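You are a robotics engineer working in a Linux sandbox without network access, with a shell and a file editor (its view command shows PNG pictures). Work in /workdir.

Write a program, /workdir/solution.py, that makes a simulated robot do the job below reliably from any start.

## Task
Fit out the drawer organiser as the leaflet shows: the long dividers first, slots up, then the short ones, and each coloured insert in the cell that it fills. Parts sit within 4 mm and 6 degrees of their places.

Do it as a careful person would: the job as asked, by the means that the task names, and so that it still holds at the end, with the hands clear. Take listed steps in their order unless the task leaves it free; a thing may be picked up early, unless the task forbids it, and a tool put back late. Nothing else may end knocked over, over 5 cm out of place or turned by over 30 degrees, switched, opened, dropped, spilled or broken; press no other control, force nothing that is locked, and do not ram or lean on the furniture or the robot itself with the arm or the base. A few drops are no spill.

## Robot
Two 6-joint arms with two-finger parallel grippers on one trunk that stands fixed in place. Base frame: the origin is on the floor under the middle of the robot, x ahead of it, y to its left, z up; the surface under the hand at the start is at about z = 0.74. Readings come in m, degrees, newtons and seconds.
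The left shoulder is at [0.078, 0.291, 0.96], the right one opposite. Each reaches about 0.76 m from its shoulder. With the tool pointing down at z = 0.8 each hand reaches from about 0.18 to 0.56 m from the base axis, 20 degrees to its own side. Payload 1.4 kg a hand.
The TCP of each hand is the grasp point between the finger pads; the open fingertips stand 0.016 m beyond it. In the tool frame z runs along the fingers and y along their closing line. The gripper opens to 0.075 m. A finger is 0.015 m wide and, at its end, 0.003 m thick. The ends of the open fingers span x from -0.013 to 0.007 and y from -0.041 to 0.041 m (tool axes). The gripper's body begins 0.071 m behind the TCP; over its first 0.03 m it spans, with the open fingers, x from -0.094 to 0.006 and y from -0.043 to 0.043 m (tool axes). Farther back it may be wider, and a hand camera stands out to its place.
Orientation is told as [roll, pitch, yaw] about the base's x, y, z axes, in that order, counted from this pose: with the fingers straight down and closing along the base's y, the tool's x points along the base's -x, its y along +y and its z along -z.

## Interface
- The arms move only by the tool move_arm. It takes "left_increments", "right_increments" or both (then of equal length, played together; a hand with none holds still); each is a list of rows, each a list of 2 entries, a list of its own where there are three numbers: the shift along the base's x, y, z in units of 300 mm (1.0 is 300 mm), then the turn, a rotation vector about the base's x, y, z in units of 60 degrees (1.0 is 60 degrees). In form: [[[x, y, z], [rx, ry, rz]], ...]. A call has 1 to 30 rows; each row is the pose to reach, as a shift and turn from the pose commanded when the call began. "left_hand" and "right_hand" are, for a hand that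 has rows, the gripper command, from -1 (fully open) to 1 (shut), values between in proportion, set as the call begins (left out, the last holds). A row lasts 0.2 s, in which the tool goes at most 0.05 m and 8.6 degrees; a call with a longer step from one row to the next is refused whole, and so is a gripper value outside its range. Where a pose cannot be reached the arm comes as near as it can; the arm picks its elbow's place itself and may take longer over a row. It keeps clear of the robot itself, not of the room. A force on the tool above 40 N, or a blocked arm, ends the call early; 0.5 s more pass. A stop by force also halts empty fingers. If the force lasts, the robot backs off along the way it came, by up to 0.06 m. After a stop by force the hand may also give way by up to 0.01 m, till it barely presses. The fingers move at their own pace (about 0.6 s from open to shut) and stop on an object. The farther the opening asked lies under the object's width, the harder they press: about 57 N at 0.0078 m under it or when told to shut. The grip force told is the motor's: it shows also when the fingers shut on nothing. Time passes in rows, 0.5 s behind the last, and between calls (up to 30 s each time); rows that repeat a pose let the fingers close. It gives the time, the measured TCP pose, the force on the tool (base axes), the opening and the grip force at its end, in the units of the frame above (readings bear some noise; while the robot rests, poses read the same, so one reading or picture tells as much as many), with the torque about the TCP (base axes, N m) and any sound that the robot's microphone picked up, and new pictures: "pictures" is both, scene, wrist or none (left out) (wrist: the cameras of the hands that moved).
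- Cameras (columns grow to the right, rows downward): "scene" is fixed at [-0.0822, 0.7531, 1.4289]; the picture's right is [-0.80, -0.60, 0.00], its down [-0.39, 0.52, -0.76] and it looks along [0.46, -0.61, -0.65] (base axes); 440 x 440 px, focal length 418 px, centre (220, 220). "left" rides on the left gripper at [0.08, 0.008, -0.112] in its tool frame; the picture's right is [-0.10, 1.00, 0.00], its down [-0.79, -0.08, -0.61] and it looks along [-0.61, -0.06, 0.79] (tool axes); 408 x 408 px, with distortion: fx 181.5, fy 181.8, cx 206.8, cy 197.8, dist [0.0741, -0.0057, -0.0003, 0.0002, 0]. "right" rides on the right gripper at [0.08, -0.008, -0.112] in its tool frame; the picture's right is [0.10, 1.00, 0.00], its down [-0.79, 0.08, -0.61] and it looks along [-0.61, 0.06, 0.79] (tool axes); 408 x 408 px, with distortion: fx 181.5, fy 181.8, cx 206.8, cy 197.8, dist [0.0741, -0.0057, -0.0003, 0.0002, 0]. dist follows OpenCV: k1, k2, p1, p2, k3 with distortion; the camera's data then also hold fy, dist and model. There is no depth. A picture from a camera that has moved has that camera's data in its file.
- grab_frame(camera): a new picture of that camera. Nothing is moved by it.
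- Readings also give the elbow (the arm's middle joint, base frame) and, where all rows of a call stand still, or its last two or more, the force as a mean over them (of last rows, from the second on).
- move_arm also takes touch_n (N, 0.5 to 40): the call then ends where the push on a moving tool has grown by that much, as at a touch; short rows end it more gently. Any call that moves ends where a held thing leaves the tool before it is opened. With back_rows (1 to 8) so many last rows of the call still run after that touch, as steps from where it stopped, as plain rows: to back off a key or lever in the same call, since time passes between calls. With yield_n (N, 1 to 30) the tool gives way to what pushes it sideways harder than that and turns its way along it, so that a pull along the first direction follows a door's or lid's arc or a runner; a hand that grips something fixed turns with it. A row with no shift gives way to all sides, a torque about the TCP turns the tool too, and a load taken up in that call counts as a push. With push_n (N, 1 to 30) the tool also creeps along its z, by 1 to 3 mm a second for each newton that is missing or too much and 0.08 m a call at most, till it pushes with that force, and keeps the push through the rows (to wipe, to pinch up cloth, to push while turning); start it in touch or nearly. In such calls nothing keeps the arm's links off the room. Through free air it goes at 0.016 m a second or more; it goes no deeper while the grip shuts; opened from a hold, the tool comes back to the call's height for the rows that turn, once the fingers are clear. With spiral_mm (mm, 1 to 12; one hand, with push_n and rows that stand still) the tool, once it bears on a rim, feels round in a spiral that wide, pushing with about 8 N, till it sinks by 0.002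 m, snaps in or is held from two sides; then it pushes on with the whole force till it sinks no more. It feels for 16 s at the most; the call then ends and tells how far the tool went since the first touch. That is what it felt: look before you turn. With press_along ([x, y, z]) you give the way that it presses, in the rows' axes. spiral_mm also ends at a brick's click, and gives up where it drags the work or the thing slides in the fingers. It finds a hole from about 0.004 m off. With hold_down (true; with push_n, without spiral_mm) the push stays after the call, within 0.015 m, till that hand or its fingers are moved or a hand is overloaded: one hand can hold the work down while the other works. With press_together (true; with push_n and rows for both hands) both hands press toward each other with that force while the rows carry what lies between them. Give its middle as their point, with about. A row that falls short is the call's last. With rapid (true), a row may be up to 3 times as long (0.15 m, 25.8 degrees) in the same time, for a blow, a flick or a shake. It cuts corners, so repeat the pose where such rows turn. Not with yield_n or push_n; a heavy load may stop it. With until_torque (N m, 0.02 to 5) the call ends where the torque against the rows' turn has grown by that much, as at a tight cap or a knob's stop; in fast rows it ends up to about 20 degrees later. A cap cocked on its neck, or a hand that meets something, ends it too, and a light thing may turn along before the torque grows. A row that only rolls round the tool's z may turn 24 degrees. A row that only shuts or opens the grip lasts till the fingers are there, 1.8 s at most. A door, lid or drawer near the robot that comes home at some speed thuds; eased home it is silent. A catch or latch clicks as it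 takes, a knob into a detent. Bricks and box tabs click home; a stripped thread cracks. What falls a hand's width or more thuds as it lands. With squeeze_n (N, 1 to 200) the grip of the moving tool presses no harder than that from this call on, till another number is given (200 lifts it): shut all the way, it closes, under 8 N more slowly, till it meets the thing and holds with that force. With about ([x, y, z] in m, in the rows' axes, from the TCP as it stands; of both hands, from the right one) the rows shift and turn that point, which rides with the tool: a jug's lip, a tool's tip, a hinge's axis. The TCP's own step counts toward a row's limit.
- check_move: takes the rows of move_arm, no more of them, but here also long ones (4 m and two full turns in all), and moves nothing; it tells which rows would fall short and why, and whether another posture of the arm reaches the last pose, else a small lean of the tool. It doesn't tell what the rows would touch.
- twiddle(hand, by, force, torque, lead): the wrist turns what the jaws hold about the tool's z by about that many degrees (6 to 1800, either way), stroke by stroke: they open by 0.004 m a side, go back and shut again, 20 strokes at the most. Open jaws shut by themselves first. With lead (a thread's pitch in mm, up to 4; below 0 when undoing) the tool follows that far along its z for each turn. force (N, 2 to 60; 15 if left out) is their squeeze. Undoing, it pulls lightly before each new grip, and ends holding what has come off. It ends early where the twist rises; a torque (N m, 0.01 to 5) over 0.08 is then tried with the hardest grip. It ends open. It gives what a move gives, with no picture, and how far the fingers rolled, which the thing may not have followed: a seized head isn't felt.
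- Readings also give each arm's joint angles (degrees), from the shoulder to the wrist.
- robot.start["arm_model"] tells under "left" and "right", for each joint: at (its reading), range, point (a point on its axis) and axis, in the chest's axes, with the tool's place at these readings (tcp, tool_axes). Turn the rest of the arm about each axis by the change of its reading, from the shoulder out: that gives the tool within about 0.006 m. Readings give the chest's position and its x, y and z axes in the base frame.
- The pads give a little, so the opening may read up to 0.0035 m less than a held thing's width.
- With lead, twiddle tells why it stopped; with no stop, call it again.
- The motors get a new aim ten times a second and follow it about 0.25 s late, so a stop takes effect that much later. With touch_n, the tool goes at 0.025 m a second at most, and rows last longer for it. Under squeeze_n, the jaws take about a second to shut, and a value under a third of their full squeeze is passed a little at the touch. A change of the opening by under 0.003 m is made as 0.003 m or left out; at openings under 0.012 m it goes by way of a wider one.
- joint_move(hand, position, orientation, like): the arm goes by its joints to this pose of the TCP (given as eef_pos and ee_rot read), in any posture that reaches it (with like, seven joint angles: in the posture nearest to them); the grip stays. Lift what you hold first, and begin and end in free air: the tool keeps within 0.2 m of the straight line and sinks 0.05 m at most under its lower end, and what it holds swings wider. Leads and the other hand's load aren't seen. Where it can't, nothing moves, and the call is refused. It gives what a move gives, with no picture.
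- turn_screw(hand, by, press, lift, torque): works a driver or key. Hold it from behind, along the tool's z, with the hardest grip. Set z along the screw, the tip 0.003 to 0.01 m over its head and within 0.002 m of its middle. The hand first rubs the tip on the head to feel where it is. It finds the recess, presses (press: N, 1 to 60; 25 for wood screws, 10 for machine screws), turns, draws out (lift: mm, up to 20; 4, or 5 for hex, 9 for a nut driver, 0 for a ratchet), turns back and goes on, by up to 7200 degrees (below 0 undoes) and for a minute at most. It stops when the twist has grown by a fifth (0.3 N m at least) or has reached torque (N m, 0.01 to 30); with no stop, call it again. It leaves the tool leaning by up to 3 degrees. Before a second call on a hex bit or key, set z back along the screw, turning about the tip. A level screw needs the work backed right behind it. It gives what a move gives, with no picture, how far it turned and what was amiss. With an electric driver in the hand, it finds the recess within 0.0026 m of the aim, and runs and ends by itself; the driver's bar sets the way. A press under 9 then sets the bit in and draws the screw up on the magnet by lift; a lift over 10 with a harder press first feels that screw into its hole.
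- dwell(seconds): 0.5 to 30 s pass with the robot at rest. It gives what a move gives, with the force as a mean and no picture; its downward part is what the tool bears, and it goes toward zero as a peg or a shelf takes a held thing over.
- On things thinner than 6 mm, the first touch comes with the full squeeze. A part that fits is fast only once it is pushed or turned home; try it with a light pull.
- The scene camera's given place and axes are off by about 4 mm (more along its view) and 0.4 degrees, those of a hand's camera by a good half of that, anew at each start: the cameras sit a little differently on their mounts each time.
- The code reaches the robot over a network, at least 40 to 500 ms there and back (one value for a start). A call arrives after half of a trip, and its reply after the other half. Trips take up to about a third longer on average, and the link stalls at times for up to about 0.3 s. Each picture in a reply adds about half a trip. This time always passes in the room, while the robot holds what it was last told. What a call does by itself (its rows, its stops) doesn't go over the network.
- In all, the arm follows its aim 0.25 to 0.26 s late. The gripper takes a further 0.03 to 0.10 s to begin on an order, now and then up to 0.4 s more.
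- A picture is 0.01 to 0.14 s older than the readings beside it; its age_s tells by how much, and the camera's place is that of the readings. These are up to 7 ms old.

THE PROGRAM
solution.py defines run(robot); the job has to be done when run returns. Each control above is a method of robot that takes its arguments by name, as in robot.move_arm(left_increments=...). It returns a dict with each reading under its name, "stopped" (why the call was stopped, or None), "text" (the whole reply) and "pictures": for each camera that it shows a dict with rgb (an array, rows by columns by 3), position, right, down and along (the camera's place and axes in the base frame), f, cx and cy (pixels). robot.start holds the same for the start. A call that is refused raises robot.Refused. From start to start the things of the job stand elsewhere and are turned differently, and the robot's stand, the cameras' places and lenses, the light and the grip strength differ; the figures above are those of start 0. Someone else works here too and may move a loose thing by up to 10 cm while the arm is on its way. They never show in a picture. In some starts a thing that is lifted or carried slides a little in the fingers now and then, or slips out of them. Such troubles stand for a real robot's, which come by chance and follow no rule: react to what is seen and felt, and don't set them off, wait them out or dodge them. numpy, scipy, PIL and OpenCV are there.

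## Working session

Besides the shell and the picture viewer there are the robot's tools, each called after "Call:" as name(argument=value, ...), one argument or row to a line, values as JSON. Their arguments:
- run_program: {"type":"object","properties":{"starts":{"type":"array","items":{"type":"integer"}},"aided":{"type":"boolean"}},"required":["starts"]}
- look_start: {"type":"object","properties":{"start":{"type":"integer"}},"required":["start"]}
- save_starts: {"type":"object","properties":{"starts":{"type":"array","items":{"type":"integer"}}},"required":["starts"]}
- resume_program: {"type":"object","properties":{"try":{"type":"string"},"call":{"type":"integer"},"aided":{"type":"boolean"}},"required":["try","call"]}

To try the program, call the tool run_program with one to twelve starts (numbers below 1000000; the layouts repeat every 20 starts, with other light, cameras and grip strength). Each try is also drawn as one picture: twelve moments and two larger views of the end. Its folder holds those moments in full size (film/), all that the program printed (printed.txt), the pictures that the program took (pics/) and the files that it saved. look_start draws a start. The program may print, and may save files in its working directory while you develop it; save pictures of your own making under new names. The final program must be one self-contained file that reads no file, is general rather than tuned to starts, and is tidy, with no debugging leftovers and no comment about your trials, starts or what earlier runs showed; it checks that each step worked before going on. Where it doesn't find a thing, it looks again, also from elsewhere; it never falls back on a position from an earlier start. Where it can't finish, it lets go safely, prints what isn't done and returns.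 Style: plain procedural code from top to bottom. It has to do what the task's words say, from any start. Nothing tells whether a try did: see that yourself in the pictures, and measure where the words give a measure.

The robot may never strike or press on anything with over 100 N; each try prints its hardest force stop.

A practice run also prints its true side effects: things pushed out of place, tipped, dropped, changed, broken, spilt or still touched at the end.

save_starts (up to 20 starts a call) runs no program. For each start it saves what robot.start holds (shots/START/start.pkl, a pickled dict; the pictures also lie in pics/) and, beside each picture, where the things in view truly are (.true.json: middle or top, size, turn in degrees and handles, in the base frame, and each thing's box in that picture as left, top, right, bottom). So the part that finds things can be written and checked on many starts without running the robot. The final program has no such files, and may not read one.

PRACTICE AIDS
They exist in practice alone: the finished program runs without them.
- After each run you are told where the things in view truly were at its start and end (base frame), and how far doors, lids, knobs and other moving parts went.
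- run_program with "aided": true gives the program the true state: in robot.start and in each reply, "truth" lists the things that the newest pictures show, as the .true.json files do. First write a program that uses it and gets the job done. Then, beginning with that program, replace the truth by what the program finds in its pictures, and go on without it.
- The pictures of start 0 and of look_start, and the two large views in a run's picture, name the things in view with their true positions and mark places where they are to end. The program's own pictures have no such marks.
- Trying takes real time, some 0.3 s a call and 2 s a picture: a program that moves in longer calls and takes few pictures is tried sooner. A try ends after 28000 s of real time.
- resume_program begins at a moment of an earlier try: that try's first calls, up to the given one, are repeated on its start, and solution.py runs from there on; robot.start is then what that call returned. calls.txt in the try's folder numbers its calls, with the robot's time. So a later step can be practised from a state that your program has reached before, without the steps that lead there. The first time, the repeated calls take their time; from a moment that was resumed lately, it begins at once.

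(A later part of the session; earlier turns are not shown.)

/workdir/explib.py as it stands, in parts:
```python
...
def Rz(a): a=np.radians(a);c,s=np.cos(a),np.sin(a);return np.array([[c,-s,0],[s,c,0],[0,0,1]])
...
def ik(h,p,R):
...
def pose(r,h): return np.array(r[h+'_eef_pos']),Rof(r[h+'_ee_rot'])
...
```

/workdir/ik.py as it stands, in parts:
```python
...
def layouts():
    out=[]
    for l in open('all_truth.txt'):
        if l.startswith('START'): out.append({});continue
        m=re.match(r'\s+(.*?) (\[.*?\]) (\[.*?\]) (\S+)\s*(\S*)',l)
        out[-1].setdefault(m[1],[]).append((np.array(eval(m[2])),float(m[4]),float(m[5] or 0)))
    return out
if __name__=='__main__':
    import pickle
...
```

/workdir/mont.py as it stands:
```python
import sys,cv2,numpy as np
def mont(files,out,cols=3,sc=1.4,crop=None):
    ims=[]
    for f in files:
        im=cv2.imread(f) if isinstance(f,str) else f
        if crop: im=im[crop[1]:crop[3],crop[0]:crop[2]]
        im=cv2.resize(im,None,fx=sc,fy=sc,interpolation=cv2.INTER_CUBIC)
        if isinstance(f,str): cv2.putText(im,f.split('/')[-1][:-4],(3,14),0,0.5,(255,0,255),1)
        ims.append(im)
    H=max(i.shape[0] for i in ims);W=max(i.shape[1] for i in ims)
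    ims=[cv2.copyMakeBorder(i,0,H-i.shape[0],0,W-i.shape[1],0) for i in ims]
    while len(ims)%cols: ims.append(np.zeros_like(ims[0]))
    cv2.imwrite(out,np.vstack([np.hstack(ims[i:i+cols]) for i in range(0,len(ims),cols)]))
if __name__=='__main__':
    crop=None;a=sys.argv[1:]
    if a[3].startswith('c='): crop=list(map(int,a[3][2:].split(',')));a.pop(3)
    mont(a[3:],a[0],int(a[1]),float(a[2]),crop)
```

Call:
run_program(
  starts=[3,0],
  aided=true,
)

```text
start 3: the program ran to its end; ended at 277 s after 169 calls; force stops 0; side effects: none; picture: runs/005_start3/film.png
truly, at the start (base frame, m): bamboo case middle [0.414, -0.024, 0.769], turned -92.0 degrees; long divider middle [0.399, 0.408, 0.774], turned 7.0 degrees; long divider middle [0.405, 0.361, 0.774], turned -173.0 degrees; short divider middle [0.41, 0.313, 0.774], turned 7.0 degrees; short divider middle [0.416, 0.265, 0.774], turned 7.0 degrees; short divider middle [0.421, 0.218, 0.774], turned -173.0 degrees; red insert middle [0.407, -0.355, 0.783], turned -172.0 degrees; yellow insert middle [0.538, -0.363, 0.783], turned 46.0 degrees; green insert middle [0.288, -0.454, 0.778], turned -56.0 degrees; blue insert middle [0.512, -0.259, 0.783], turned -17.0 degrees; bin board middle [0.444, -0.374, 0.744], turned -80.0 degrees; divider board middle [0.41, 0.313, 0.752], turned -83.0 degrees
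truly, at the end (base frame, m): bamboo case middle [0.414, -0.024, 0.769], turned -92.0 degrees; long divider middle [0.399, 0.408, 0.774], turned 7.0 degrees; long divider middle [0.405, 0.361, 0.774], turned -173.0 degrees; short divider middle [0.41, 0.313, 0.774], turned 7.0 degrees; short divider middle [0.416, 0.265, 0.774], turned 7.0 degrees; short divider middle [0.421, 0.218, 0.774], turned -173.0 degrees; red insert middle [0.407, -0.355, 0.783], turned -172.0 degrees; yellow insert middle [0.538, -0.363, 0.783], turned 46.0 degrees; green insert middle [0.288, -0.454, 0.778], turned -56.0 degrees; blue insert middle [0.512, -0.259, 0.783], turned -17.0 degrees; bin board middle [0.444, -0.374, 0.744], turned -80.0 degrees; divider board middle [0.41, 0.313, 0.752], turned -83.0 degrees
0751
view right cmd [0.4028 0.0285 0.9149] [ -0.9 -16.5 129.4] got [0.4051, 0.025, 0.9192] [-1.6, -15.8, 129.3] F [-6.9, -6.7, -2.8] open 0.0751
view right cmd [ 0.3512 -0.0429  0.8723] [ 4.7 12.1 -4.8] got [0.3474, -0.0426, 0.8691] [4.3, 13.3, -4.2] F [4.9, 3.3, -0.5] open 0.0751
view right cmd [ 0.4068 -0.0804  0.9449] [ -0.2  10.2 134.8] got [0.4087, -0.078, 0.9382] [-0.1, 9.8, 134.2] F [4.8, 3.3, 0.2] open 0.0751
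view right cmd [ 0.3495 -0.022   0.9367] [ -7.7  18.6 127.2] got [0.35, -0.0199, 0.942] [-7.7, 18.0, 127.4] F [1.0, -1.1, 0.9] open 0.0751
view right cmd [0.3633 0.0451 0.892 ] [ -6.5 -13.9  75.5] got [0.3622, 0.0409, 0.8961] [-7.0, -13.2, 75.9] F [-3.1, -3.9, -0.8] open 0.0751
view right cmd [ 0.3652 -0.0154  0.9565] [  7.1 -23.9  10.3] got [0.3618, -0.0132, 0.9515] [7.2, -22.9, 11.0] F [4.1, 3.9, 1.3] open 0.0751
view right cmd [0.348  0.0346 0.9273] [ -5.6 -23.5   5.6] got [0.3478, 0.0326, 0.9297] [-4.8, -23.7, 5.8] F [-3.0, -5.4, -2.3] open 0.0751
view right cmd [0.3879 0.0305 0.8879] [  0.9 -20.2  -9. ] got [0.3872, 0.026, 0.8907] [0.0, -20.3, -8.2] F [-4.5, -4.9, -1.2] open 0.0751
view right cmd [ 0.3816 -0.0427  0.8854] [ -7.7  -1.6 112. ] got [0.3809, -0.0433, 0.8798] [-7.0, -0.6, 111.9] F [4.4, 5.0, 0.4] open 0.0751
view right cmd [ 0.3857 -0.0527  0.9087] [ -1.   -6.4 -61. ] got [0.3844, -0.0504, 0.9104] [-0.3, -5.8, -60.6] F [-3.8, -1.9, -0.8] open 0.0751
view right cmd [ 0.3667 -0.0877  0.9092] [-7.7 18.  74.9] got [0.3654, -0.0871, 0.911] [-7.7, 16.7, 74.3] F [-3.4, -4.8, 0.5] open 0.0751
view right cmd [ 0.4172 -0.0467  0.9053] [  2.3  22.9 122.2] got [0.4146, -0.0477, 0.9089] [2.0, 22.2, 121.5] F [-2.7, -3.4, -0.5] open 0.0751
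view right cmd [ 0.3539 -0.0021  0.9565] [ -6.5 -14.8  15.4] got [0.3556, -0.0044, 0.9512] [-7.7, -14.1, 16.4] F [4.9, 5.4, 2.7] open 0.0751
view right cmd [ 0.4468 -0.1034  0.8882] [-5.4  3.6 47.6] got [0.4479, -0.1047, 0.8927] [-6.4, 3.1, 47.2] F [-7.4, -5.0, -1.7] open 0.0751
view right cmd [ 0.3456 -0.0713  0.9334] [ 4.3  5.9 45.4] got [0.35, -0.071, 0.9262] [3.8, 6.5, 45.7] F [6.3, 5.4, 0.5] open 0.0751
view right cmd [ 0.4005 -0.0219  0.9508] [ -2.1 -20.6  97.3] got [0.4, -0.0246, 0.9464] [-1.3, -19.3, 96.4] F [6.1, 3.2, 2.1] open 0.0751
home right cmd [ 0.374 -0.074  0.87 ] [ 0.  0. 30.] got [0.3732, -0.072, 0.8767] [0.8, -0.7, 30.5] F [0.6, 0.2, 2.5] open 0.0751
None right cmd [ 0.2583 -0.5033  0.9752] [-3.2 -3.8  0.1] got [0.2609, -0.5057, 0.9718] [-3.7, -3.7, -0.1] F [3.5, -2.3, 1.1] open 0.0751

start 0: the program ran to its end; ended at 297 s after 169 calls; force stops 0; side effects: none; picture: runs/005_start0/film.png
truly, at the start (base frame, m): bamboo case middle [0.383, 0.053, 0.769], turned -89.0 degrees; long divider middle [0.437, 0.495, 0.774], turned -9.0 degrees; long divider middle [0.429, 0.447, 0.774], turned 171.0 degrees; short divider middle [0.421, 0.4, 0.774], turned -9.0 degrees; short divider middle [0.413, 0.353, 0.774], turned -9.0 degrees; short divider middle [0.405, 0.305, 0.774], turned 171.0 degrees; red insert middle [0.388, -0.225, 0.783], turned -133.0 degrees; yellow insert middle [0.538, -0.366, 0.783], turned 140.0 degrees; green insert middle [0.381, -0.341, 0.783], turned 123.0 degrees; blue insert middle [0.565, -0.217, 0.78], turned 82.0 degrees; bin board middle [0.424, -0.25, 0.744], turned -92.0 degrees; divider board middle [0.421, 0.4, 0.752], turned -99.0 degrees; leaflet middle [0.722, 0.057, 0.873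], turned -90.0 degrees
truly, at the end (base frame, m): bamboo case middle [0.383, 0.053, 0.769], turned -89.0 degrees; long divider middle [0.437, 0.495, 0.774], turned -9.0 degrees; long divider middle [0.429, 0.447, 0.774], turned 171.0 degrees; short divider middle [0.421, 0.4, 0.774], turned -9.0 degrees; short divider middle [0.413, 0.353, 0.774], turned -9.0 degrees; short divider middle [0.405, 0.305, 0.774], turned 171.0 degrees; red insert middle [0.388, -0.225, 0.783], turned -133.0 degrees; yellow insert middle [0.538, -0.366, 0.783], turned 140.0 degrees; green insert middle [0.381, -0.341, 0.783], turned 123.0 degrees; blue insert middle [0.565, -0.217, 0.78], turned 82.0 degrees; divider board middle [0.421, 0.4, 0.752], turned -99.0 degrees; bin board middle [0.424, -0.25, 0.744], turned -92.0 degrees
6.1] F [5.2, 4.1, 0.9] open 0.075
view right cmd [0.4241 0.024  0.9106] [ -2.9  -6.6 110.5] got [0.4244, 0.0252, 0.9148] [-3.7, -7.8, 111.0] F [-6.2, -7.0, -1.7] open 0.075
view right cmd [ 0.3163 -0.0254  0.9724] [  6.5  24.1 -70.4] got [0.3155, -0.0255, 0.9685] [5.8, 23.2, -70.3] F [4.5, 1.7, 1.7] open 0.075
view right cmd [0.3792 0.0673 0.9253] [ -7.8  21.1 141.6] got [0.3795, 0.0668, 0.928] [-8.8, 20.4, 140.5] F [-3.0, -7.0, -1.5] open 0.075
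view right cmd [ 0.3527 -0.0098  0.9075] [ -1.  -24.6 141.4] got [0.3557, -0.0081, 0.9031] [-1.0, -24.0, 141.2] F [7.4, 6.4, 0.5] open 0.075
view right cmd [0.4205 0.0114 0.9337] [ -7.4  -8.2 107.9] got [0.4177, 0.0086, 0.9364] [-7.1, -8.7, 108.1] F [-7.6, -8.9, -3.1] open 0.075
view right cmd [ 0.3337 -0.0252  0.8955] [ -1.5  22.4 -54.2] got [0.3311, -0.0256, 0.8906] [-2.7, 21.9, -53.9] F [4.3, 2.4, 1.2] open 0.075
view right cmd [0.4307 0.0457 0.8808] [ -0.6 -17.4  93.2] got [0.4308, 0.0451, 0.8856] [-0.6, -18.4, 92.7] F [-3.9, -5.3, -0.9] open 0.075
view right cmd [0.3641 0.0557 0.9566] [  2.5  27.5 -64.5] got [0.3627, 0.0556, 0.9487] [1.4, 26.7, -64.4] F [3.2, 2.3, -1.8] open 0.075
view right cmd [0.4024 0.0574 0.8936] [-4.2 -9.1 98.4] got [0.4032, 0.0589, 0.8974] [-4.6, -10.0, 98.0] F [-4.5, -5.9, -1.3] open 0.075
view right cmd [ 0.419  -0.0195  0.8929] [ -2.3  16.4 -54.4] got [0.4187, -0.018, 0.8849] [-2.7, 15.8, -53.7] F [3.7, 1.9, -1.0] open 0.075
view right cmd [0.3779 0.0476 0.8958] [  0.7  13.8 140.4] got [0.3779, 0.0465, 0.8981] [0.5, 13.2, 139.7] F [4.9, 9.6, 1.7] open 0.075
view right cmd [0.4329 0.0235 0.9237] [ -6.8  24.  -77.1] got [0.4308, 0.0233, 0.9148] [-7.3, 23.2, -76.6] F [6.6, 3.3, -0.5] open 0.075
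view right cmd [ 0.3177 -0.0196  0.9313] [ -6.1 -10.8  32.9] got [0.3169, -0.0207, 0.9267] [-5.9, -9.6, 32.2] F [4.3, 5.0, 1.1] open 0.075
view right cmd [0.3314 0.0325 0.9748] [ 4.  -4.5 13.3] got [0.3315, 0.0323, 0.9783] [3.9, -5.5, 14.0] F [-7.3, -6.1, -4.0] open 0.075
view right cmd [0.3202 0.0341 0.8723] [ 4.7 12.1 -4.8] got [0.3193, 0.035, 0.8794] [4.6, 11.3, -4.1] F [-0.5, -0.5, 2.4] open 0.075
view right cmd [ 0.3758 -0.0034  0.9449] [ -0.2  10.2 134.8] got [0.376, -0.0034, 0.9343] [0.8, 9.8, 134.3] F [2.2, 1.7, -0.8] open 0.075
home right cmd [0.343 0.003 0.87 ] [ 0.  0. 30.] got [0.3426, 0.0036, 0.8761] [-0.6, -0.6, 30.7] F [-2.6, -2.4, 0.8] open 0.075
None right cmd [ 0.2583 -0.5033  0.9752] [-3.2 -3.8  0.1] got [0.2613, -0.5061, 0.973] [-3.6, -3.8, -0.2] F [4.4, -1.9, 1.4] open 0.075
```

```bash
cd /workdir; ls runs; du -sh runs; df -h . | tail -1
```

```text
002_start1
003_start4
004_start3
005_start0
005_start3
121M	runs
/dev/vda        252G  1.5G   80G   2% /
```

```bash
cd /workdir; cat > an1.py <<'EOF'
from explib import *
for run in ('005_start3','005_start0'):
    log=pickle.load(open(f'runs/{run}/log.pkl','rb'))
    print(run)
    for j in range(6):
        L=[r for r in log if r.get('tag')==('step',j)]
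        qc=np.array([ik('left',*r['cmd']['left']) for r in L]);qm=np.array([ik('left',*pose(r,'left')) for r in L])
        if run=='005_start3' and j in(0,3):print(' cmd',' '.join('%5.2f'%v for v in (qc-qc[-1])[:,j]))
        print(j,'got',' '.join('%5.2f'%v for v in (qm-qc[-1])[:,j]),'others',np.round(np.ptp(qm,axis=0),2))
    for h in('left','right'):
        L=[r for r in log if r.get('tag')=='view' and r['hand']==h]
        qc=np.array([ik(h,*r['cmd'][h]) for r in L]);qm=np.array([ik(h,*pose(r,h)) for r in L])
        s=np.sign(np.diff(qc,axis=0));e=(qm-qc)[1:]
        print(h,'up',[ '%.2f+-%.2f'%(e[s[:,j]>0,j].mean(),e[s[:,j]>0,j].std()) for j in range(6)]);print(h,'dn',[ '%.2f+-%.2f'%(e[s[:,j]<0,j].mean(),e[s[:,j]<0,j].std()) for j in range(6)])
EOF
python3 an1.py
```

```text
005_start3
 cmd  0.30  0.60  0.90  1.20  1.50  2.00  3.00  2.70  2.40  2.10  1.80  1.50  1.20  0.90  0.60  0.30  0.00 -1.00 -2.00  0.00
0 got  0.20  0.39  0.59  0.89  1.13  1.67  2.79  2.75  2.51  2.42  2.14  1.88  1.60  1.25  0.95  0.58  0.38 -0.57 -1.48 -0.17 others [4.27 0.16 0.38 0.21 0.21 0.53]
1 got -0.74 -0.45  0.10  0.30  0.27  0.65  1.96  2.10  2.08  2.10  2.05  2.10  1.96  1.98  1.58  1.63  1.21 -0.04 -0.94 -0.90 others [0.15 3.05 0.86 0.88 0.17 0.22]
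2 got  0.05  0.06  0.49  1.04  1.77  1.70  3.06  3.06  2.99  2.24  2.26  1.65  1.66  1.44  0.77  0.65  0.17  0.19 -1.26  0.13 others [0.23 0.59 4.32 0.4  0.14 0.09]
 cmd  0.60  1.20  1.80  2.40  3.00  4.00  6.00  5.40  4.80  4.20  3.60  3.00  2.40  1.80  1.20  0.60  0.00 -2.00 -4.00  0.00
3 got  0.06  0.57  1.04  1.45  2.12  2.85  5.57  5.48  4.99  4.72  3.88  3.67  2.96  2.24  1.66  0.92  0.44 -2.01 -3.74 -0.70 others [0.28 0.18 0.79 9.3  0.13 0.12]
4 got  0.21  0.72  1.23  1.73  2.47  3.47  5.51  5.41  5.21  4.61  4.04  3.65  3.14  2.33  1.92  1.12  0.61 -1.43 -3.47 -0.53 others [0.19 0.14 0.37 0.29 8.98 0.11]
5 got  0.14  0.74  1.32  1.84  2.52  3.29  5.61  5.53  5.27  4.70  4.19  3.62  2.80  2.21  1.54  0.99  0.54 -1.38 -3.48 -0.42 others [0.15 0.16 0.56 0.4  0.14 9.09]
left up ['-0.14+-0.13', '-0.93+-0.38', '-0.42+-0.60', '-0.28+-0.53', '-0.52+-0.15', '-0.42+-0.21']
left dn ['0.15+-0.11', '0.98+-0.29', '0.60+-0.70', '0.34+-0.53', '0.45+-0.10', '0.56+-0.13']
right up ['-0.18+-0.17', '-0.88+-0.36', '-0.39+-0.44', '-0.45+-0.38', '-0.54+-0.12', '-0.51+-0.22']
right dn ['0.10+-0.14', '1.03+-0.40', '0.59+-0.61', '0.59+-0.32', '0.66+-0.14', '0.31+-0.27']
005_start0
0 got  0.08  0.47  0.70  1.03  1.36  1.77  2.87  2.81  2.63  2.53  2.25  1.88  1.68  1.28  1.01  0.75  0.45 -0.61 -1.68 -0.21 others [4.55 0.35 0.43 0.21 0.02 0.22]
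1 got  0.90  0.91  1.04  0.95  1.13  1.26  2.31  2.43  2.46  2.40  2.35  2.39  2.33  1.95  1.40  1.32  0.89 -0.05 -1.10 -0.76 others [0.22 3.56 0.54 0.67 0.23 0.14]
2 got  0.23  0.48  0.89  0.85  1.16  1.69  2.46  2.49  2.48  2.46  2.05  1.94  1.52  1.10  0.73  0.46  0.05 -0.90 -2.13 -0.89 others [0.12 0.62 4.63 0.57 0.13 0.11]
3 got  0.25  0.64  1.10  1.44  2.03  3.34  5.53  5.51  5.24  5.24  4.28  3.77  3.00  2.42  1.50  1.48  0.99 -1.36 -2.97 -0.55 others [0.11 0.16 0.45 8.5  0.17 0.16]
4 got  0.24  0.64  1.33  1.85  2.45  3.25  5.46  5.45  5.26  4.85  4.36  3.54  3.24  2.44  1.84  1.44  0.64 -1.47 -3.47 -0.58 others [0.28 0.15 0.19 0.36 8.93 0.14]
5 got  0.43  0.71  1.48  2.16  2.65  3.31  5.36  5.32  5.13  4.57  4.05  3.55  3.00  2.40  1.64  1.01  0.49 -1.67 -3.55 -0.25 others [0.21 0.11 0.19 0.19 0.11 8.9 ]
left up ['-0.19+-0.10', '-0.79+-0.15', '-0.37+-0.32', '-0.54+-0.24', '-0.58+-0.16', '-0.37+-0.13']
left dn ['0.22+-0.10', '0.91+-0.43', '0.47+-0.28', '0.53+-0.20', '0.55+-0.14', '0.33+-0.15']
right up ['-0.22+-0.06', '-0.88+-0.31', '-0.27+-0.34', '-0.57+-0.37', '-0.54+-0.15', '-0.40+-0.13']
right dn ['0.31+-0.09', '0.97+-0.19', '0.71+-0.55', '0.44+-0.36', '0.59+-0.11', '0.46+-0.11']
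```

```bash
cd /workdir; cat > col.py <<'EOF'
from explib import *
import cv2,json
from ik import layouts
Ls=layouts()
def proj(c,P):
    X=(P-c['position'])@np.array([c['right'],c['down'],c['along']]).T
    x=X[:,:2]/X[:,2:];r2=(x**2).sum(1,keepdims=True)
    if 'dist' in c: x=x*(1+c['dist'][0]*r2+c['dist'][1]*r2**2)
    return x*c['f']+[c['cx']-.5,c['cy']-.5]
rng=np.random.default_rng(0)
for s in range(20):
    d=pickle.load(open(f'shots/{s}/start.pkl','rb'));L=Ls[s];c=d['pictures']['scene'];im=c['rgb'].astype(float)
    def samp(name,k,sx,sy,z,off=(0,0)):
        p,y,_=L[name][k];P=rng.uniform(-.5,.5,(300,3))*[sx,sy,0]+[*off,0];P=P@Rz(y).T+[p[0],p[1],z]
        u=np.round(proj(c,P)).astype(int).clip(0,439);v=im[u[:,1],u[:,0]];return np.median(v,0)
    f=lambda v:'%3d %.2f %.2f'%(v[0],v[1]/v[0],v[2]/v[0])
    out=[f(samp('bamboo case',0,.2,.12,.748)),f(samp('long divider',0,.25,0,.785)),f(samp('divider board',0,.07,.015,.749,(.05,.14)))]
    g=[]
    for h in('left','right'):
        w=d['pictures'][h]['rgb'].astype(float);g.append(f(w[350:400,180:260].reshape(-1,3).mean(0)));v=w[60:200].reshape(-1,3);g.append(f(v[v.sum(1)>np.percentile(v.sum(1),80)].mean(0)))
    print(s,'case',out[0],'| div',out[1],'| board',out[2],'| grip/white',' ; '.join(g))
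EOF
python3 col.py; python3 mont.py v/a.png 5 0.8 shots/{1,2,3,5,6,7,8,10,14,15}/pics/000_{left,right}.png
```

```text
0 case 183 0.76 0.44 | div 164 0.71 0.49 | board 185 0.79 0.57 | grip/white  75 0.97 0.91 ; 230 0.91 0.76 ;  81 0.99 0.94 ; 254 0.99 0.92
1 case 119 0.92 0.79 | div 147 0.69 0.44 | board 187 0.75 0.49 | grip/white  60 0.94 0.87 ; 253 0.97 0.83 ;  71 1.01 1.00 ; 253 0.99 0.91
2 case 213 0.80 0.51 | div  63 0.63 0.30 | board 175 0.82 0.58 | grip/white  46 0.95 0.86 ; 221 0.96 0.86 ;  64 0.98 0.98 ; 207 0.96 0.90
3 case 128 0.79 0.48 | div  31 0.44 0.02 | board  75 0.68 0.35 | grip/white  65 1.09 1.09 ; 199 1.03 0.96 ;  70 0.97 0.91 ; 224 0.94 0.82
4 case 163 0.74 0.42 | div 137 0.80 0.56 | board 177 0.77 0.53 | grip/white  45 0.94 0.84 ; 203 0.92 0.77 ;  63 0.97 0.88 ; 201 0.94 0.79
5 case 185 0.80 0.52 | div 105 0.98 1.04 | board 177 0.84 0.65 | grip/white  56 1.00 0.95 ; 245 0.98 0.87 ;  72 1.01 1.01 ; 240 0.98 0.89
6 case 192 0.80 0.49 | div  86 0.71 0.47 | board 165 0.83 0.59 | grip/white  68 0.94 0.86 ; 230 0.92 0.80 ;  67 1.00 0.96 ; 227 0.97 0.86
7 case 215 0.83 0.55 | div  80 0.75 0.50 | board 136 1.07 1.09 | grip/white  59 1.01 0.99 ; 223 0.99 0.93 ;  61 1.01 1.01 ; 220 0.98 0.91
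8 case  98 1.02 1.01 | div  68 0.77 0.55 | board 149 0.83 0.62 | grip/white  65 1.02 1.01 ; 210 0.99 0.92 ;  81 1.01 1.00 ; 234 0.97 0.87
9 case 175 0.81 0.50 | div  59 0.75 0.53 | board  56 1.00 0.96 | grip/white  59 1.03 1.02 ; 212 0.99 0.91 ;  54 1.03 1.02 ; 194 0.98 0.89
10 case 210 0.82 0.52 | div 143 0.85 0.66 | board 176 0.84 0.62 | grip/white  47 1.01 1.00 ; 220 1.00 0.95 ;  60 0.98 0.97 ; 220 0.97 0.90
11 case 217 0.84 0.55 | div  59 0.64 0.36 | board 149 1.04 1.05 | grip/white  55 1.01 1.02 ; 231 0.99 0.94 ;  59 1.00 1.01 ; 233 0.94 0.84
12 case 220 0.77 0.46 | div  60 0.83 0.63 | board 120 0.68 0.38 | grip/white  62 0.93 0.86 ; 245 0.94 0.83 ;  62 0.96 0.91 ; 207 0.94 0.82
13 case 207 0.75 0.44 | div 254 1.00 0.92 | board 113 0.96 0.93 | grip/white  54 1.00 1.00 ; 202 0.98 0.88 ;  58 1.04 1.08 ; 206 1.01 0.94
14 case 230 0.76 0.47 | div 170 0.72 0.52 | board 198 0.79 0.56 | grip/white  56 0.92 0.86 ; 232 0.92 0.82 ;  77 0.95 0.89 ; 254 0.98 0.88
15 case 185 0.82 0.56 | div  54 0.65 0.33 | board 165 0.84 0.62 | grip/white  47 1.08 1.13 ; 180 1.04 1.02 ;  65 0.99 0.97 ; 220 0.96 0.89
16 case 214 0.75 0.49 | div  56 0.85 0.83 | board 185 0.78 0.57 | grip/white  58 0.98 0.95 ; 233 0.96 0.87 ;  49 0.98 0.97 ; 221 0.97 0.87
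17 case 187 0.78 0.45 | div 108 0.69 0.42 | board 141 0.73 0.50 | grip/white  48 0.97 0.91 ; 217 0.96 0.86 ;  67 0.96 0.88 ; 222 0.93 0.82
18 case 186 0.81 0.51 | div 114 0.77 0.57 | board 163 0.83 0.61 | grip/white  63 1.04 1.01 ; 225 1.00 0.90 ;  60 1.04 1.03 ; 218 0.99 0.90
19 case 112 1.00 0.95 | div  78 0.87 0.73 | board 190 0.86 0.66 | grip/white  68 0.97 0.94 ; 238 0.95 0.87 ;  75 0.98 0.95 ; 253 0.97 0.88
```

View /workdir/v/a.png

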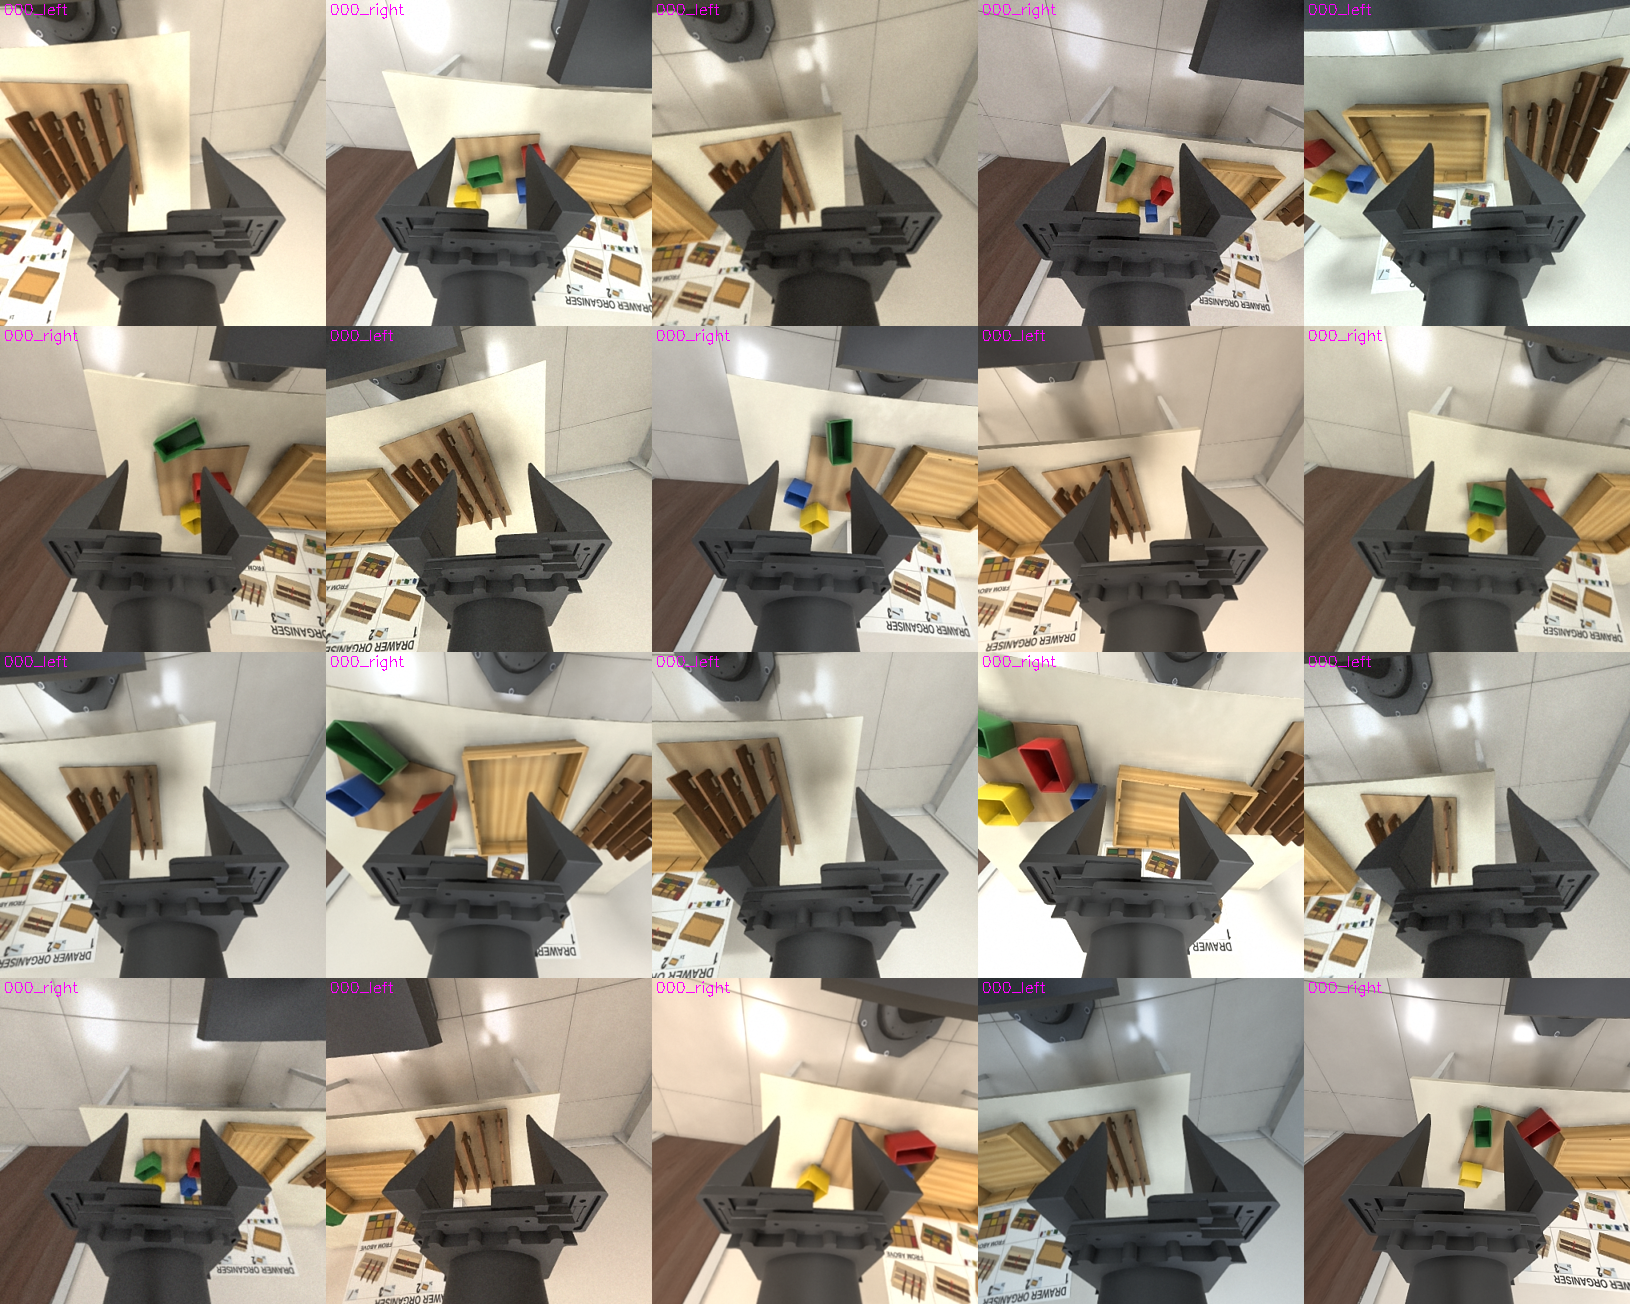

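```bash
cd /workdir; cat > vis0.py <<'EOF'
from explib import *
import cv2
from scipy.ndimage import map_coordinates
def T(R=np.eye(3),p=(0,0,0)):
    M=np.eye(4);M[:3,:3]=R;M[:3,3]=p;return M
def inv(M): return T(M[:3,:3].T,-M[:3,:3].T@M[:3,3])
def ap(M,P): return P@M[:3,:3].T+M[:3,3]
def ex(v): return T(Rot.from_rotvec(v[3:]).as_matrix(),v[:3])
def lg(M): return np.r_[M[:3,3],Rot.from_matrix(M[:3,:3]).as_rotvec()]
def project(c,X):
    x=X[:,:2]/np.maximum(X[:,2:],1e-3)
    if 'dist' in c:
        k1,k2,p1,p2=c['dist'][:4];r2=np.minimum((x**2).sum(1,keepdims=True),6);xy=2*x[:,:1]*x[:,1:]
        x=x*(1+k1*r2+k2*r2**2)+np.hstack([p1*xy+p2*(r2+2*x[:,:1]**2),p2*xy+p1*(r2+2*x[:,1:]**2)])
    return x*[c['f'],c.get('fy',c['f'])]+[c['cx']-.5,c['cy']-.5]
def camT(c): 
    U,_,V=np.linalg.svd(np.array([c['right'],c['down'],c['along']]).T);return T(U@V,c['position'])
def cast(o,D,boxes):
    with np.errstate(divide='ignore',invalid='ignore'):
        a=(boxes[None,:,0]-o)/D[:,None];b=(boxes[None,:,1]-o)/D[:,None]
    t0=np.minimum(a,b).max(2);t1=np.maximum(a,b).min(2)
    return np.where((t0<t1)&(t0>0),t0,np.inf).min(1)
G0=dict(X=165.,Y=120.,H=58.,x=155.,y=110.,F=8.,g=3.5,m=6.,ch=5.,d=4.,c0=-100.,c1=-29.,c2=56.,r0=-56.,r1=19.)
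def case_model(G):
    g=G;E=[];B=[[(-g['X'],-g['Y'],0),(g['X'],g['Y'],g['F'])]];H,F=g['H'],g['F']
    for ax in(0,1):
        A,Bb,a,b=(g['X'],g['Y'],g['x'],g['y']) if ax==0 else (g['Y'],g['X'],g['y'],g['x'])
        gr=[g['c0'],g['c1'],g['c2']] if ax==0 else [g['r0'],g['r1']]
        for s in(-1,1):
            P=lambda u,v,z:(u,s*v,z) if ax==0 else (s*v,u,z)
            E+=[(P(-A,Bb,H),P(A,Bb,H),0),(P(-A,Bb,0),P(A,Bb,0),1)]
            if ax==0:E+=[(P(u*A,Bb,0),P(u*A,Bb,H),2) for u in(-1,1)]+[(P(u*a,b,F),P(u*a,b,H),5) for u in(-1,1)]
            B.append([P(-A,b+g['d'],0),P(A,Bb,H)])
            ends=[-a]+gr+[a]
            for i in range(len(ends)-1):
                l=i>0;r=i<len(ends)-2;u0,u1=ends[i],ends[i+1]
                B.append([P(u0+g['g']*l,b,0),P(u1-g['g']*r,Bb,H-g['ch'])]);B.append([P(u0+g['m']*l,b,0),P(u1-g['m']*r,Bb,H)])
                E+=[(P(u0+g['m']*l,b,H),P(u1-g['m']*r,b,H),3),(P(u0+g['g']*l,b,F),P(u1-g['g']*r,b,F),4)]
            for u in gr:
                for k in(-1,1):
                    E+=[(P(u+k*g['g'],b,F),P(u+k*g['g'],b,H-g['ch']),6),(P(u+k*g['g'],b+g['d'],F),P(u+k*g['g'],b+g['d'],H-g['ch']),7),(P(u+k*g['g'],b,H-g['ch']),P(u+k*g['m'],b,H),8),(P(u+k*g['m'],b,H),P(u+k*g['m'],b+g['d'],H),9)]
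    return np.array([e[:2] for e in E])/1000,np.array([e[2] for e in E]),np.sort(np.array(B),1)/1000
def samples(E,step=.003):
    n=np.maximum(1,np.round(np.linalg.norm(E[:,1]-E[:,0],axis=1)/step)).astype(int)
    idx=np.repeat(np.arange(len(E)),n);t=np.concatenate([(np.arange(k)+.5)/k for k in n]);return idx,t
def prep(c):
    im=c['rgb'].astype(np.float32);g=im[350:400,180:260].reshape(-1,3).mean(0);w=im/(g/g.mean())
    s=cv2.GaussianBlur(w,(0,0),1.)
    sat=1-(s[...,2]+5)/(s[...,0]+5)
    grip=((np.abs(sat)<.2)&(s.max(2)<g.mean()*1.9)).astype(np.uint8);grip=cv2.dilate(cv2.morphologyEx(grip,cv2.MORPH_OPEN,np.ones((3,3))),np.ones((7,7)))
    return dict(img=cv2.GaussianBlur(w,(0,0),.5),wood=np.clip((sat-.2)/.15,0,1)[...,None],grip=grip)
def strips(img,u,n,rng,st=.5):
    s=np.arange(-rng,rng+st/2,st);tg=n[:,::-1]*[1,-1];out=0
    for k in(-1,0,1):
        P=(u[:,None]+k*tg[:,None]+s[None,:,None]*n[:,None]).astype(np.float32)
        out=out+cv2.remap(img,P[...,0],P[...,1],cv2.INTER_CUBIC,borderMode=cv2.BORDER_REPLICATE).reshape(len(u),len(s),-1)
    return s,out/3
def measure(c,v,C,E,kind,B,idx,t,rng,coarse):
    P=E[idx,0]+t[:,None]*(E[idx,1]-E[idx,0]);d=E[idx,1]-E[idx,0];d/=np.linalg.norm(d,axis=1)[:,None]
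    o=C[:3,3];X=ap(inv(C),P);u=project(c,X);tg=project(c,ap(inv(C),P+d*1e-4))-u;tg/=np.linalg.norm(tg,axis=1)[:,None]+1e-12;n=tg[:,::-1]*[1,-1]
    dist=np.linalg.norm(P-o,axis=1);D=(P-o)/dist[:,None]
    k=(X[:,2]>.03)&(u>4).all(1)&(u<403).all(1)&(cast(o,D,B)>dist-.0012)
    ui=u.clip(0,407).astype(int);k&=v['grip'][ui[:,1],ui[:,0]]==0
    if coarse:
        sd=np.cross(D,d);sd/=np.linalg.norm(sd,axis=1)[:,None];sd*=np.sign(((project(c,ap(inv(C),P+sd*1e-4))-u)*n).sum(1))[:,None]
        pol=np.isfinite(cast(o,D+sd*.01,B))*1.-np.isfinite(cast(o,D-sd*.01,B));k&=pol!=0
    k=np.where(k)[0]
    if len(k)<10:return None
    s,pr=strips(v['wood'] if coarse else v['img'],u[k],n[k],rng+1)
    g=pr[:,2:]-pr[:,:-2];s=s[1:-1]
    if coarse:
        g=g[...,0]*pol[k,None]*100;gm=strips(v['grip'].astype(np.float32),u[k],n[k],rng+1)[1][:,1:-1,0];g=g*(gm<.1)
    else:g=np.linalg.norm(g,axis=2)
    pk=(g[:,1:-1]>=g[:,:-2])&(g[:,1:-1]>g[:,2:]);sc=np.where(pk,np.sqrt(np.maximum(g[:,1:-1],0))*np.exp(-.5*(s[1:-1]/(rng*.7))**2),0)
    j=sc.argmax(1)+1;r=np.arange(len(k));a,b,cc=g[r,j-1],g[r,j],g[r,j+1]
    off=s[j]+.5*.5*(a-cc)/np.minimum(a-2*b+cc,-1e-6);good=(sc.max(1)>0)&(b>8)
    k=k[good];return k,P[k],n[k],((u[k]*n[k]).sum(1)+off[good]),np.minimum(b[good]/30,1)
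def fitcam(c,v,C0,model,sched,C=None):
    E,kind,B=model;idx,t=samples(E);C=C0.copy() if C is None else C
    for rng,coarse in sched:
        m=measure(c,v,C,E,kind,B,idx,t,rng,coarse)
        if m is None:return C,None
        k,P,n,z,w=m;w=w*np.array([1,.5,1,1,.2,.3,1,.3,.3,.3])[kind[idx[k]]]
        for it in range(4):
            f=lambda C:(project(c,ap(inv(C),P))*n).sum(1)-z
            r=f(C);Jm=np.array([(f(C@ex(e*1e-5))-r)/1e-5 for e in np.eye(6)]).T
            W=w/(1+(r/(rng*.15))**2)/(rng*.5)**2;Pi=np.diag(1/np.array([.015]*3+[.08]*3)**2)
            Hh=Jm.T@(Jm*W[:,None])+Pi;C=C@ex(-np.linalg.solve(Hh,Jm.T@(W*r)+Pi@lg(inv(C0)@C)))
    return C,dict(k=k,P=P,n=n,z=z,w=w,r=f(C),idx=idx[k],t=t[k],cov=np.linalg.inv(Hh))
def draw(c,C,model,m=None,sc=3):
    im=cv2.resize(c['rgb'][...,::-1],None,fx=sc,fy=sc,interpolation=cv2.INTER_CUBIC);E,kind,B=model;idx,t=samples(E,.002)
    P=E[idx,0]+t[:,None]*(E[idx,1]-E[idx,0]);o=C[:3,3];dist=np.linalg.norm(P-o,axis=1);k=cast(o,(P-o)/dist[:,None],B)>dist-.0012
    X=ap(inv(C),P);u=project(c,X[k&(X[:,2]>.02)])
    for x,y in (u+.5)*sc-.5:
        if 0<=x<im.shape[1]-1 and 0<=y<im.shape[0]-1: im[int(round(y)),int(round(x))]=(255,0,0)
    return im
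if __name__=='__main__':
    from mont import mont
    model=case_model(G0);out=[]
    for run in('005_start3','005_start0'):
        log=pickle.load(open(f'runs/{run}/log.pkl','rb'));tr=[t for t in log[0]['truth'] if t['name']=='bamboo case'][0]
        W=T(Rz(tr['yaw']),tr['centre'][:2]+[.74]);ims=[]
        for r in log[1:]:
            h=r['hand']
            if h not in r['pictures']:continue
            c=r['pictures'][h];v=prep(c);C0=inv(W)@camT(c)
            C,m=fitcam(c,v,C0,model,[(30,1),(20,1),(12,1),(8,1),(5,1),(3,0),(2.5,0),(2,0),(2,0),(1.5,0)])
            if m is None: continue
            out.append(dict(run=run,h=h,r=r,c=c,C=C,C0=C0,W=W,m=m));e=lg(inv(C0)@C)
            if len(out)%6==0:print(run,h,r['tag'],len(m['r']),'%.2f'%np.median(abs(m['r'])),np.round(e[:3]*1000,1),np.round(np.degrees(e[3:]),1),np.round(np.sqrt(np.diag(m['cov']))[:3]*1000,2))
            ims.append(draw(c,C,model)[:800])
        if run=='005_start3':mont(ims[2:4]+ims[40:42],'v/a.png',2,.75)
    pickle.dump(out,open('fits0.pkl','wb'))
EOF
time python3 vis0.py
```

```text
005_start3 left view 1116 0.14 [-3.7  0.9 -0.9] [-0.2  1.5 -1.7] [0.91 0.71 0.29]
005_start3 left view 1035 0.14 [-2.8 -0.6 -1.4] [ 0.   1.5 -1.5] [0.85 0.65 0.32]
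005_start3 left view 1158 0.14 [-3.3  0.6 -0.4] [-0.2  1.7 -1.8] [0.63 0.6  0.21]
005_start3 left ('step', 0) 991 0.14 [-1.3 -1.8 -1.2] [ 0.1  1.8 -1.6] [0.31 0.43 0.08]
005_start3 left ('step', 3) 909 0.15 [-1.9 -1.6 -0.3] [-0.2  1.7 -1.7] [0.45 0.67 0.2 ]
005_start3 right view 1078 0.15 [2.1 2.2 4.2] [-0.5 -1.1 -0.4] [0.38 0.44 0.14]
005_start3 right view 824 0.14 [1.2 0.1 2.5] [-0.2 -1.1 -0.9] [1.15 0.51 0.24]
005_start3 right view 1015 0.15 [ 2.9 -3.1  0. ] [-0.7  0.1  0.3] [0.7  0.31 0.22]
005_start3 right view 1144 0.19 [ 3.6 -3.4  0.2] [-1.   0.2  0.1] [0.71 0.41 0.2 ]
005_start0 left view 824 0.13 [ 3.8 -4.   4.9] [-3.  -0.5  4.5] [0.58 0.46 0.15]
005_start0 left view 992 0.12 [ 9.9 -9.1  3. ] [-3.7 -2.9  3.2] [0.79 0.48 0.4 ]
005_start0 left view 717 0.12 [ 6.5  4.8 -2.8] [ 2.8 -1.   4.5] [0.73 0.28 0.21]
005_start0 left view 845 0.12 [ 4.7 -7.9  4.2] [-3.2 -1.   4.2] [0.4  0.46 0.26]
005_start0 left ('step', 1) 1022 0.12 [4.  3.6 2.5] [0.1 0.7 5.4] [0.21 0.47 0.08]
005_start0 left ('step', 4) 1070 0.13 [3.6 3.6 2.4] [0.  0.4 5.2] [0.22 0.47 0.09]
005_start0 right view 962 0.10 [-2.   2.3  9.1] [ 0.3 -1.4 -0.1] [0.55 0.45 0.27]
005_start0 right view 1249 0.12 [ 1.3 -6.5  7.6] [-0.1  1.   1. ] [0.4  0.46 0.14]
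005_start0 right view 866 0.12 [-1.5 -5.4  3. ] [0.8 0.4 1.4] [0.68 0.43 0.14]
005_start0 right view 836 0.13 [-3.3  1.7  6.4] [ 0.7 -0.9 -0. ] [0.69 0.27 0.11]
real	0m39.881s
user	0m34.255s
sys	0m0.976s
```

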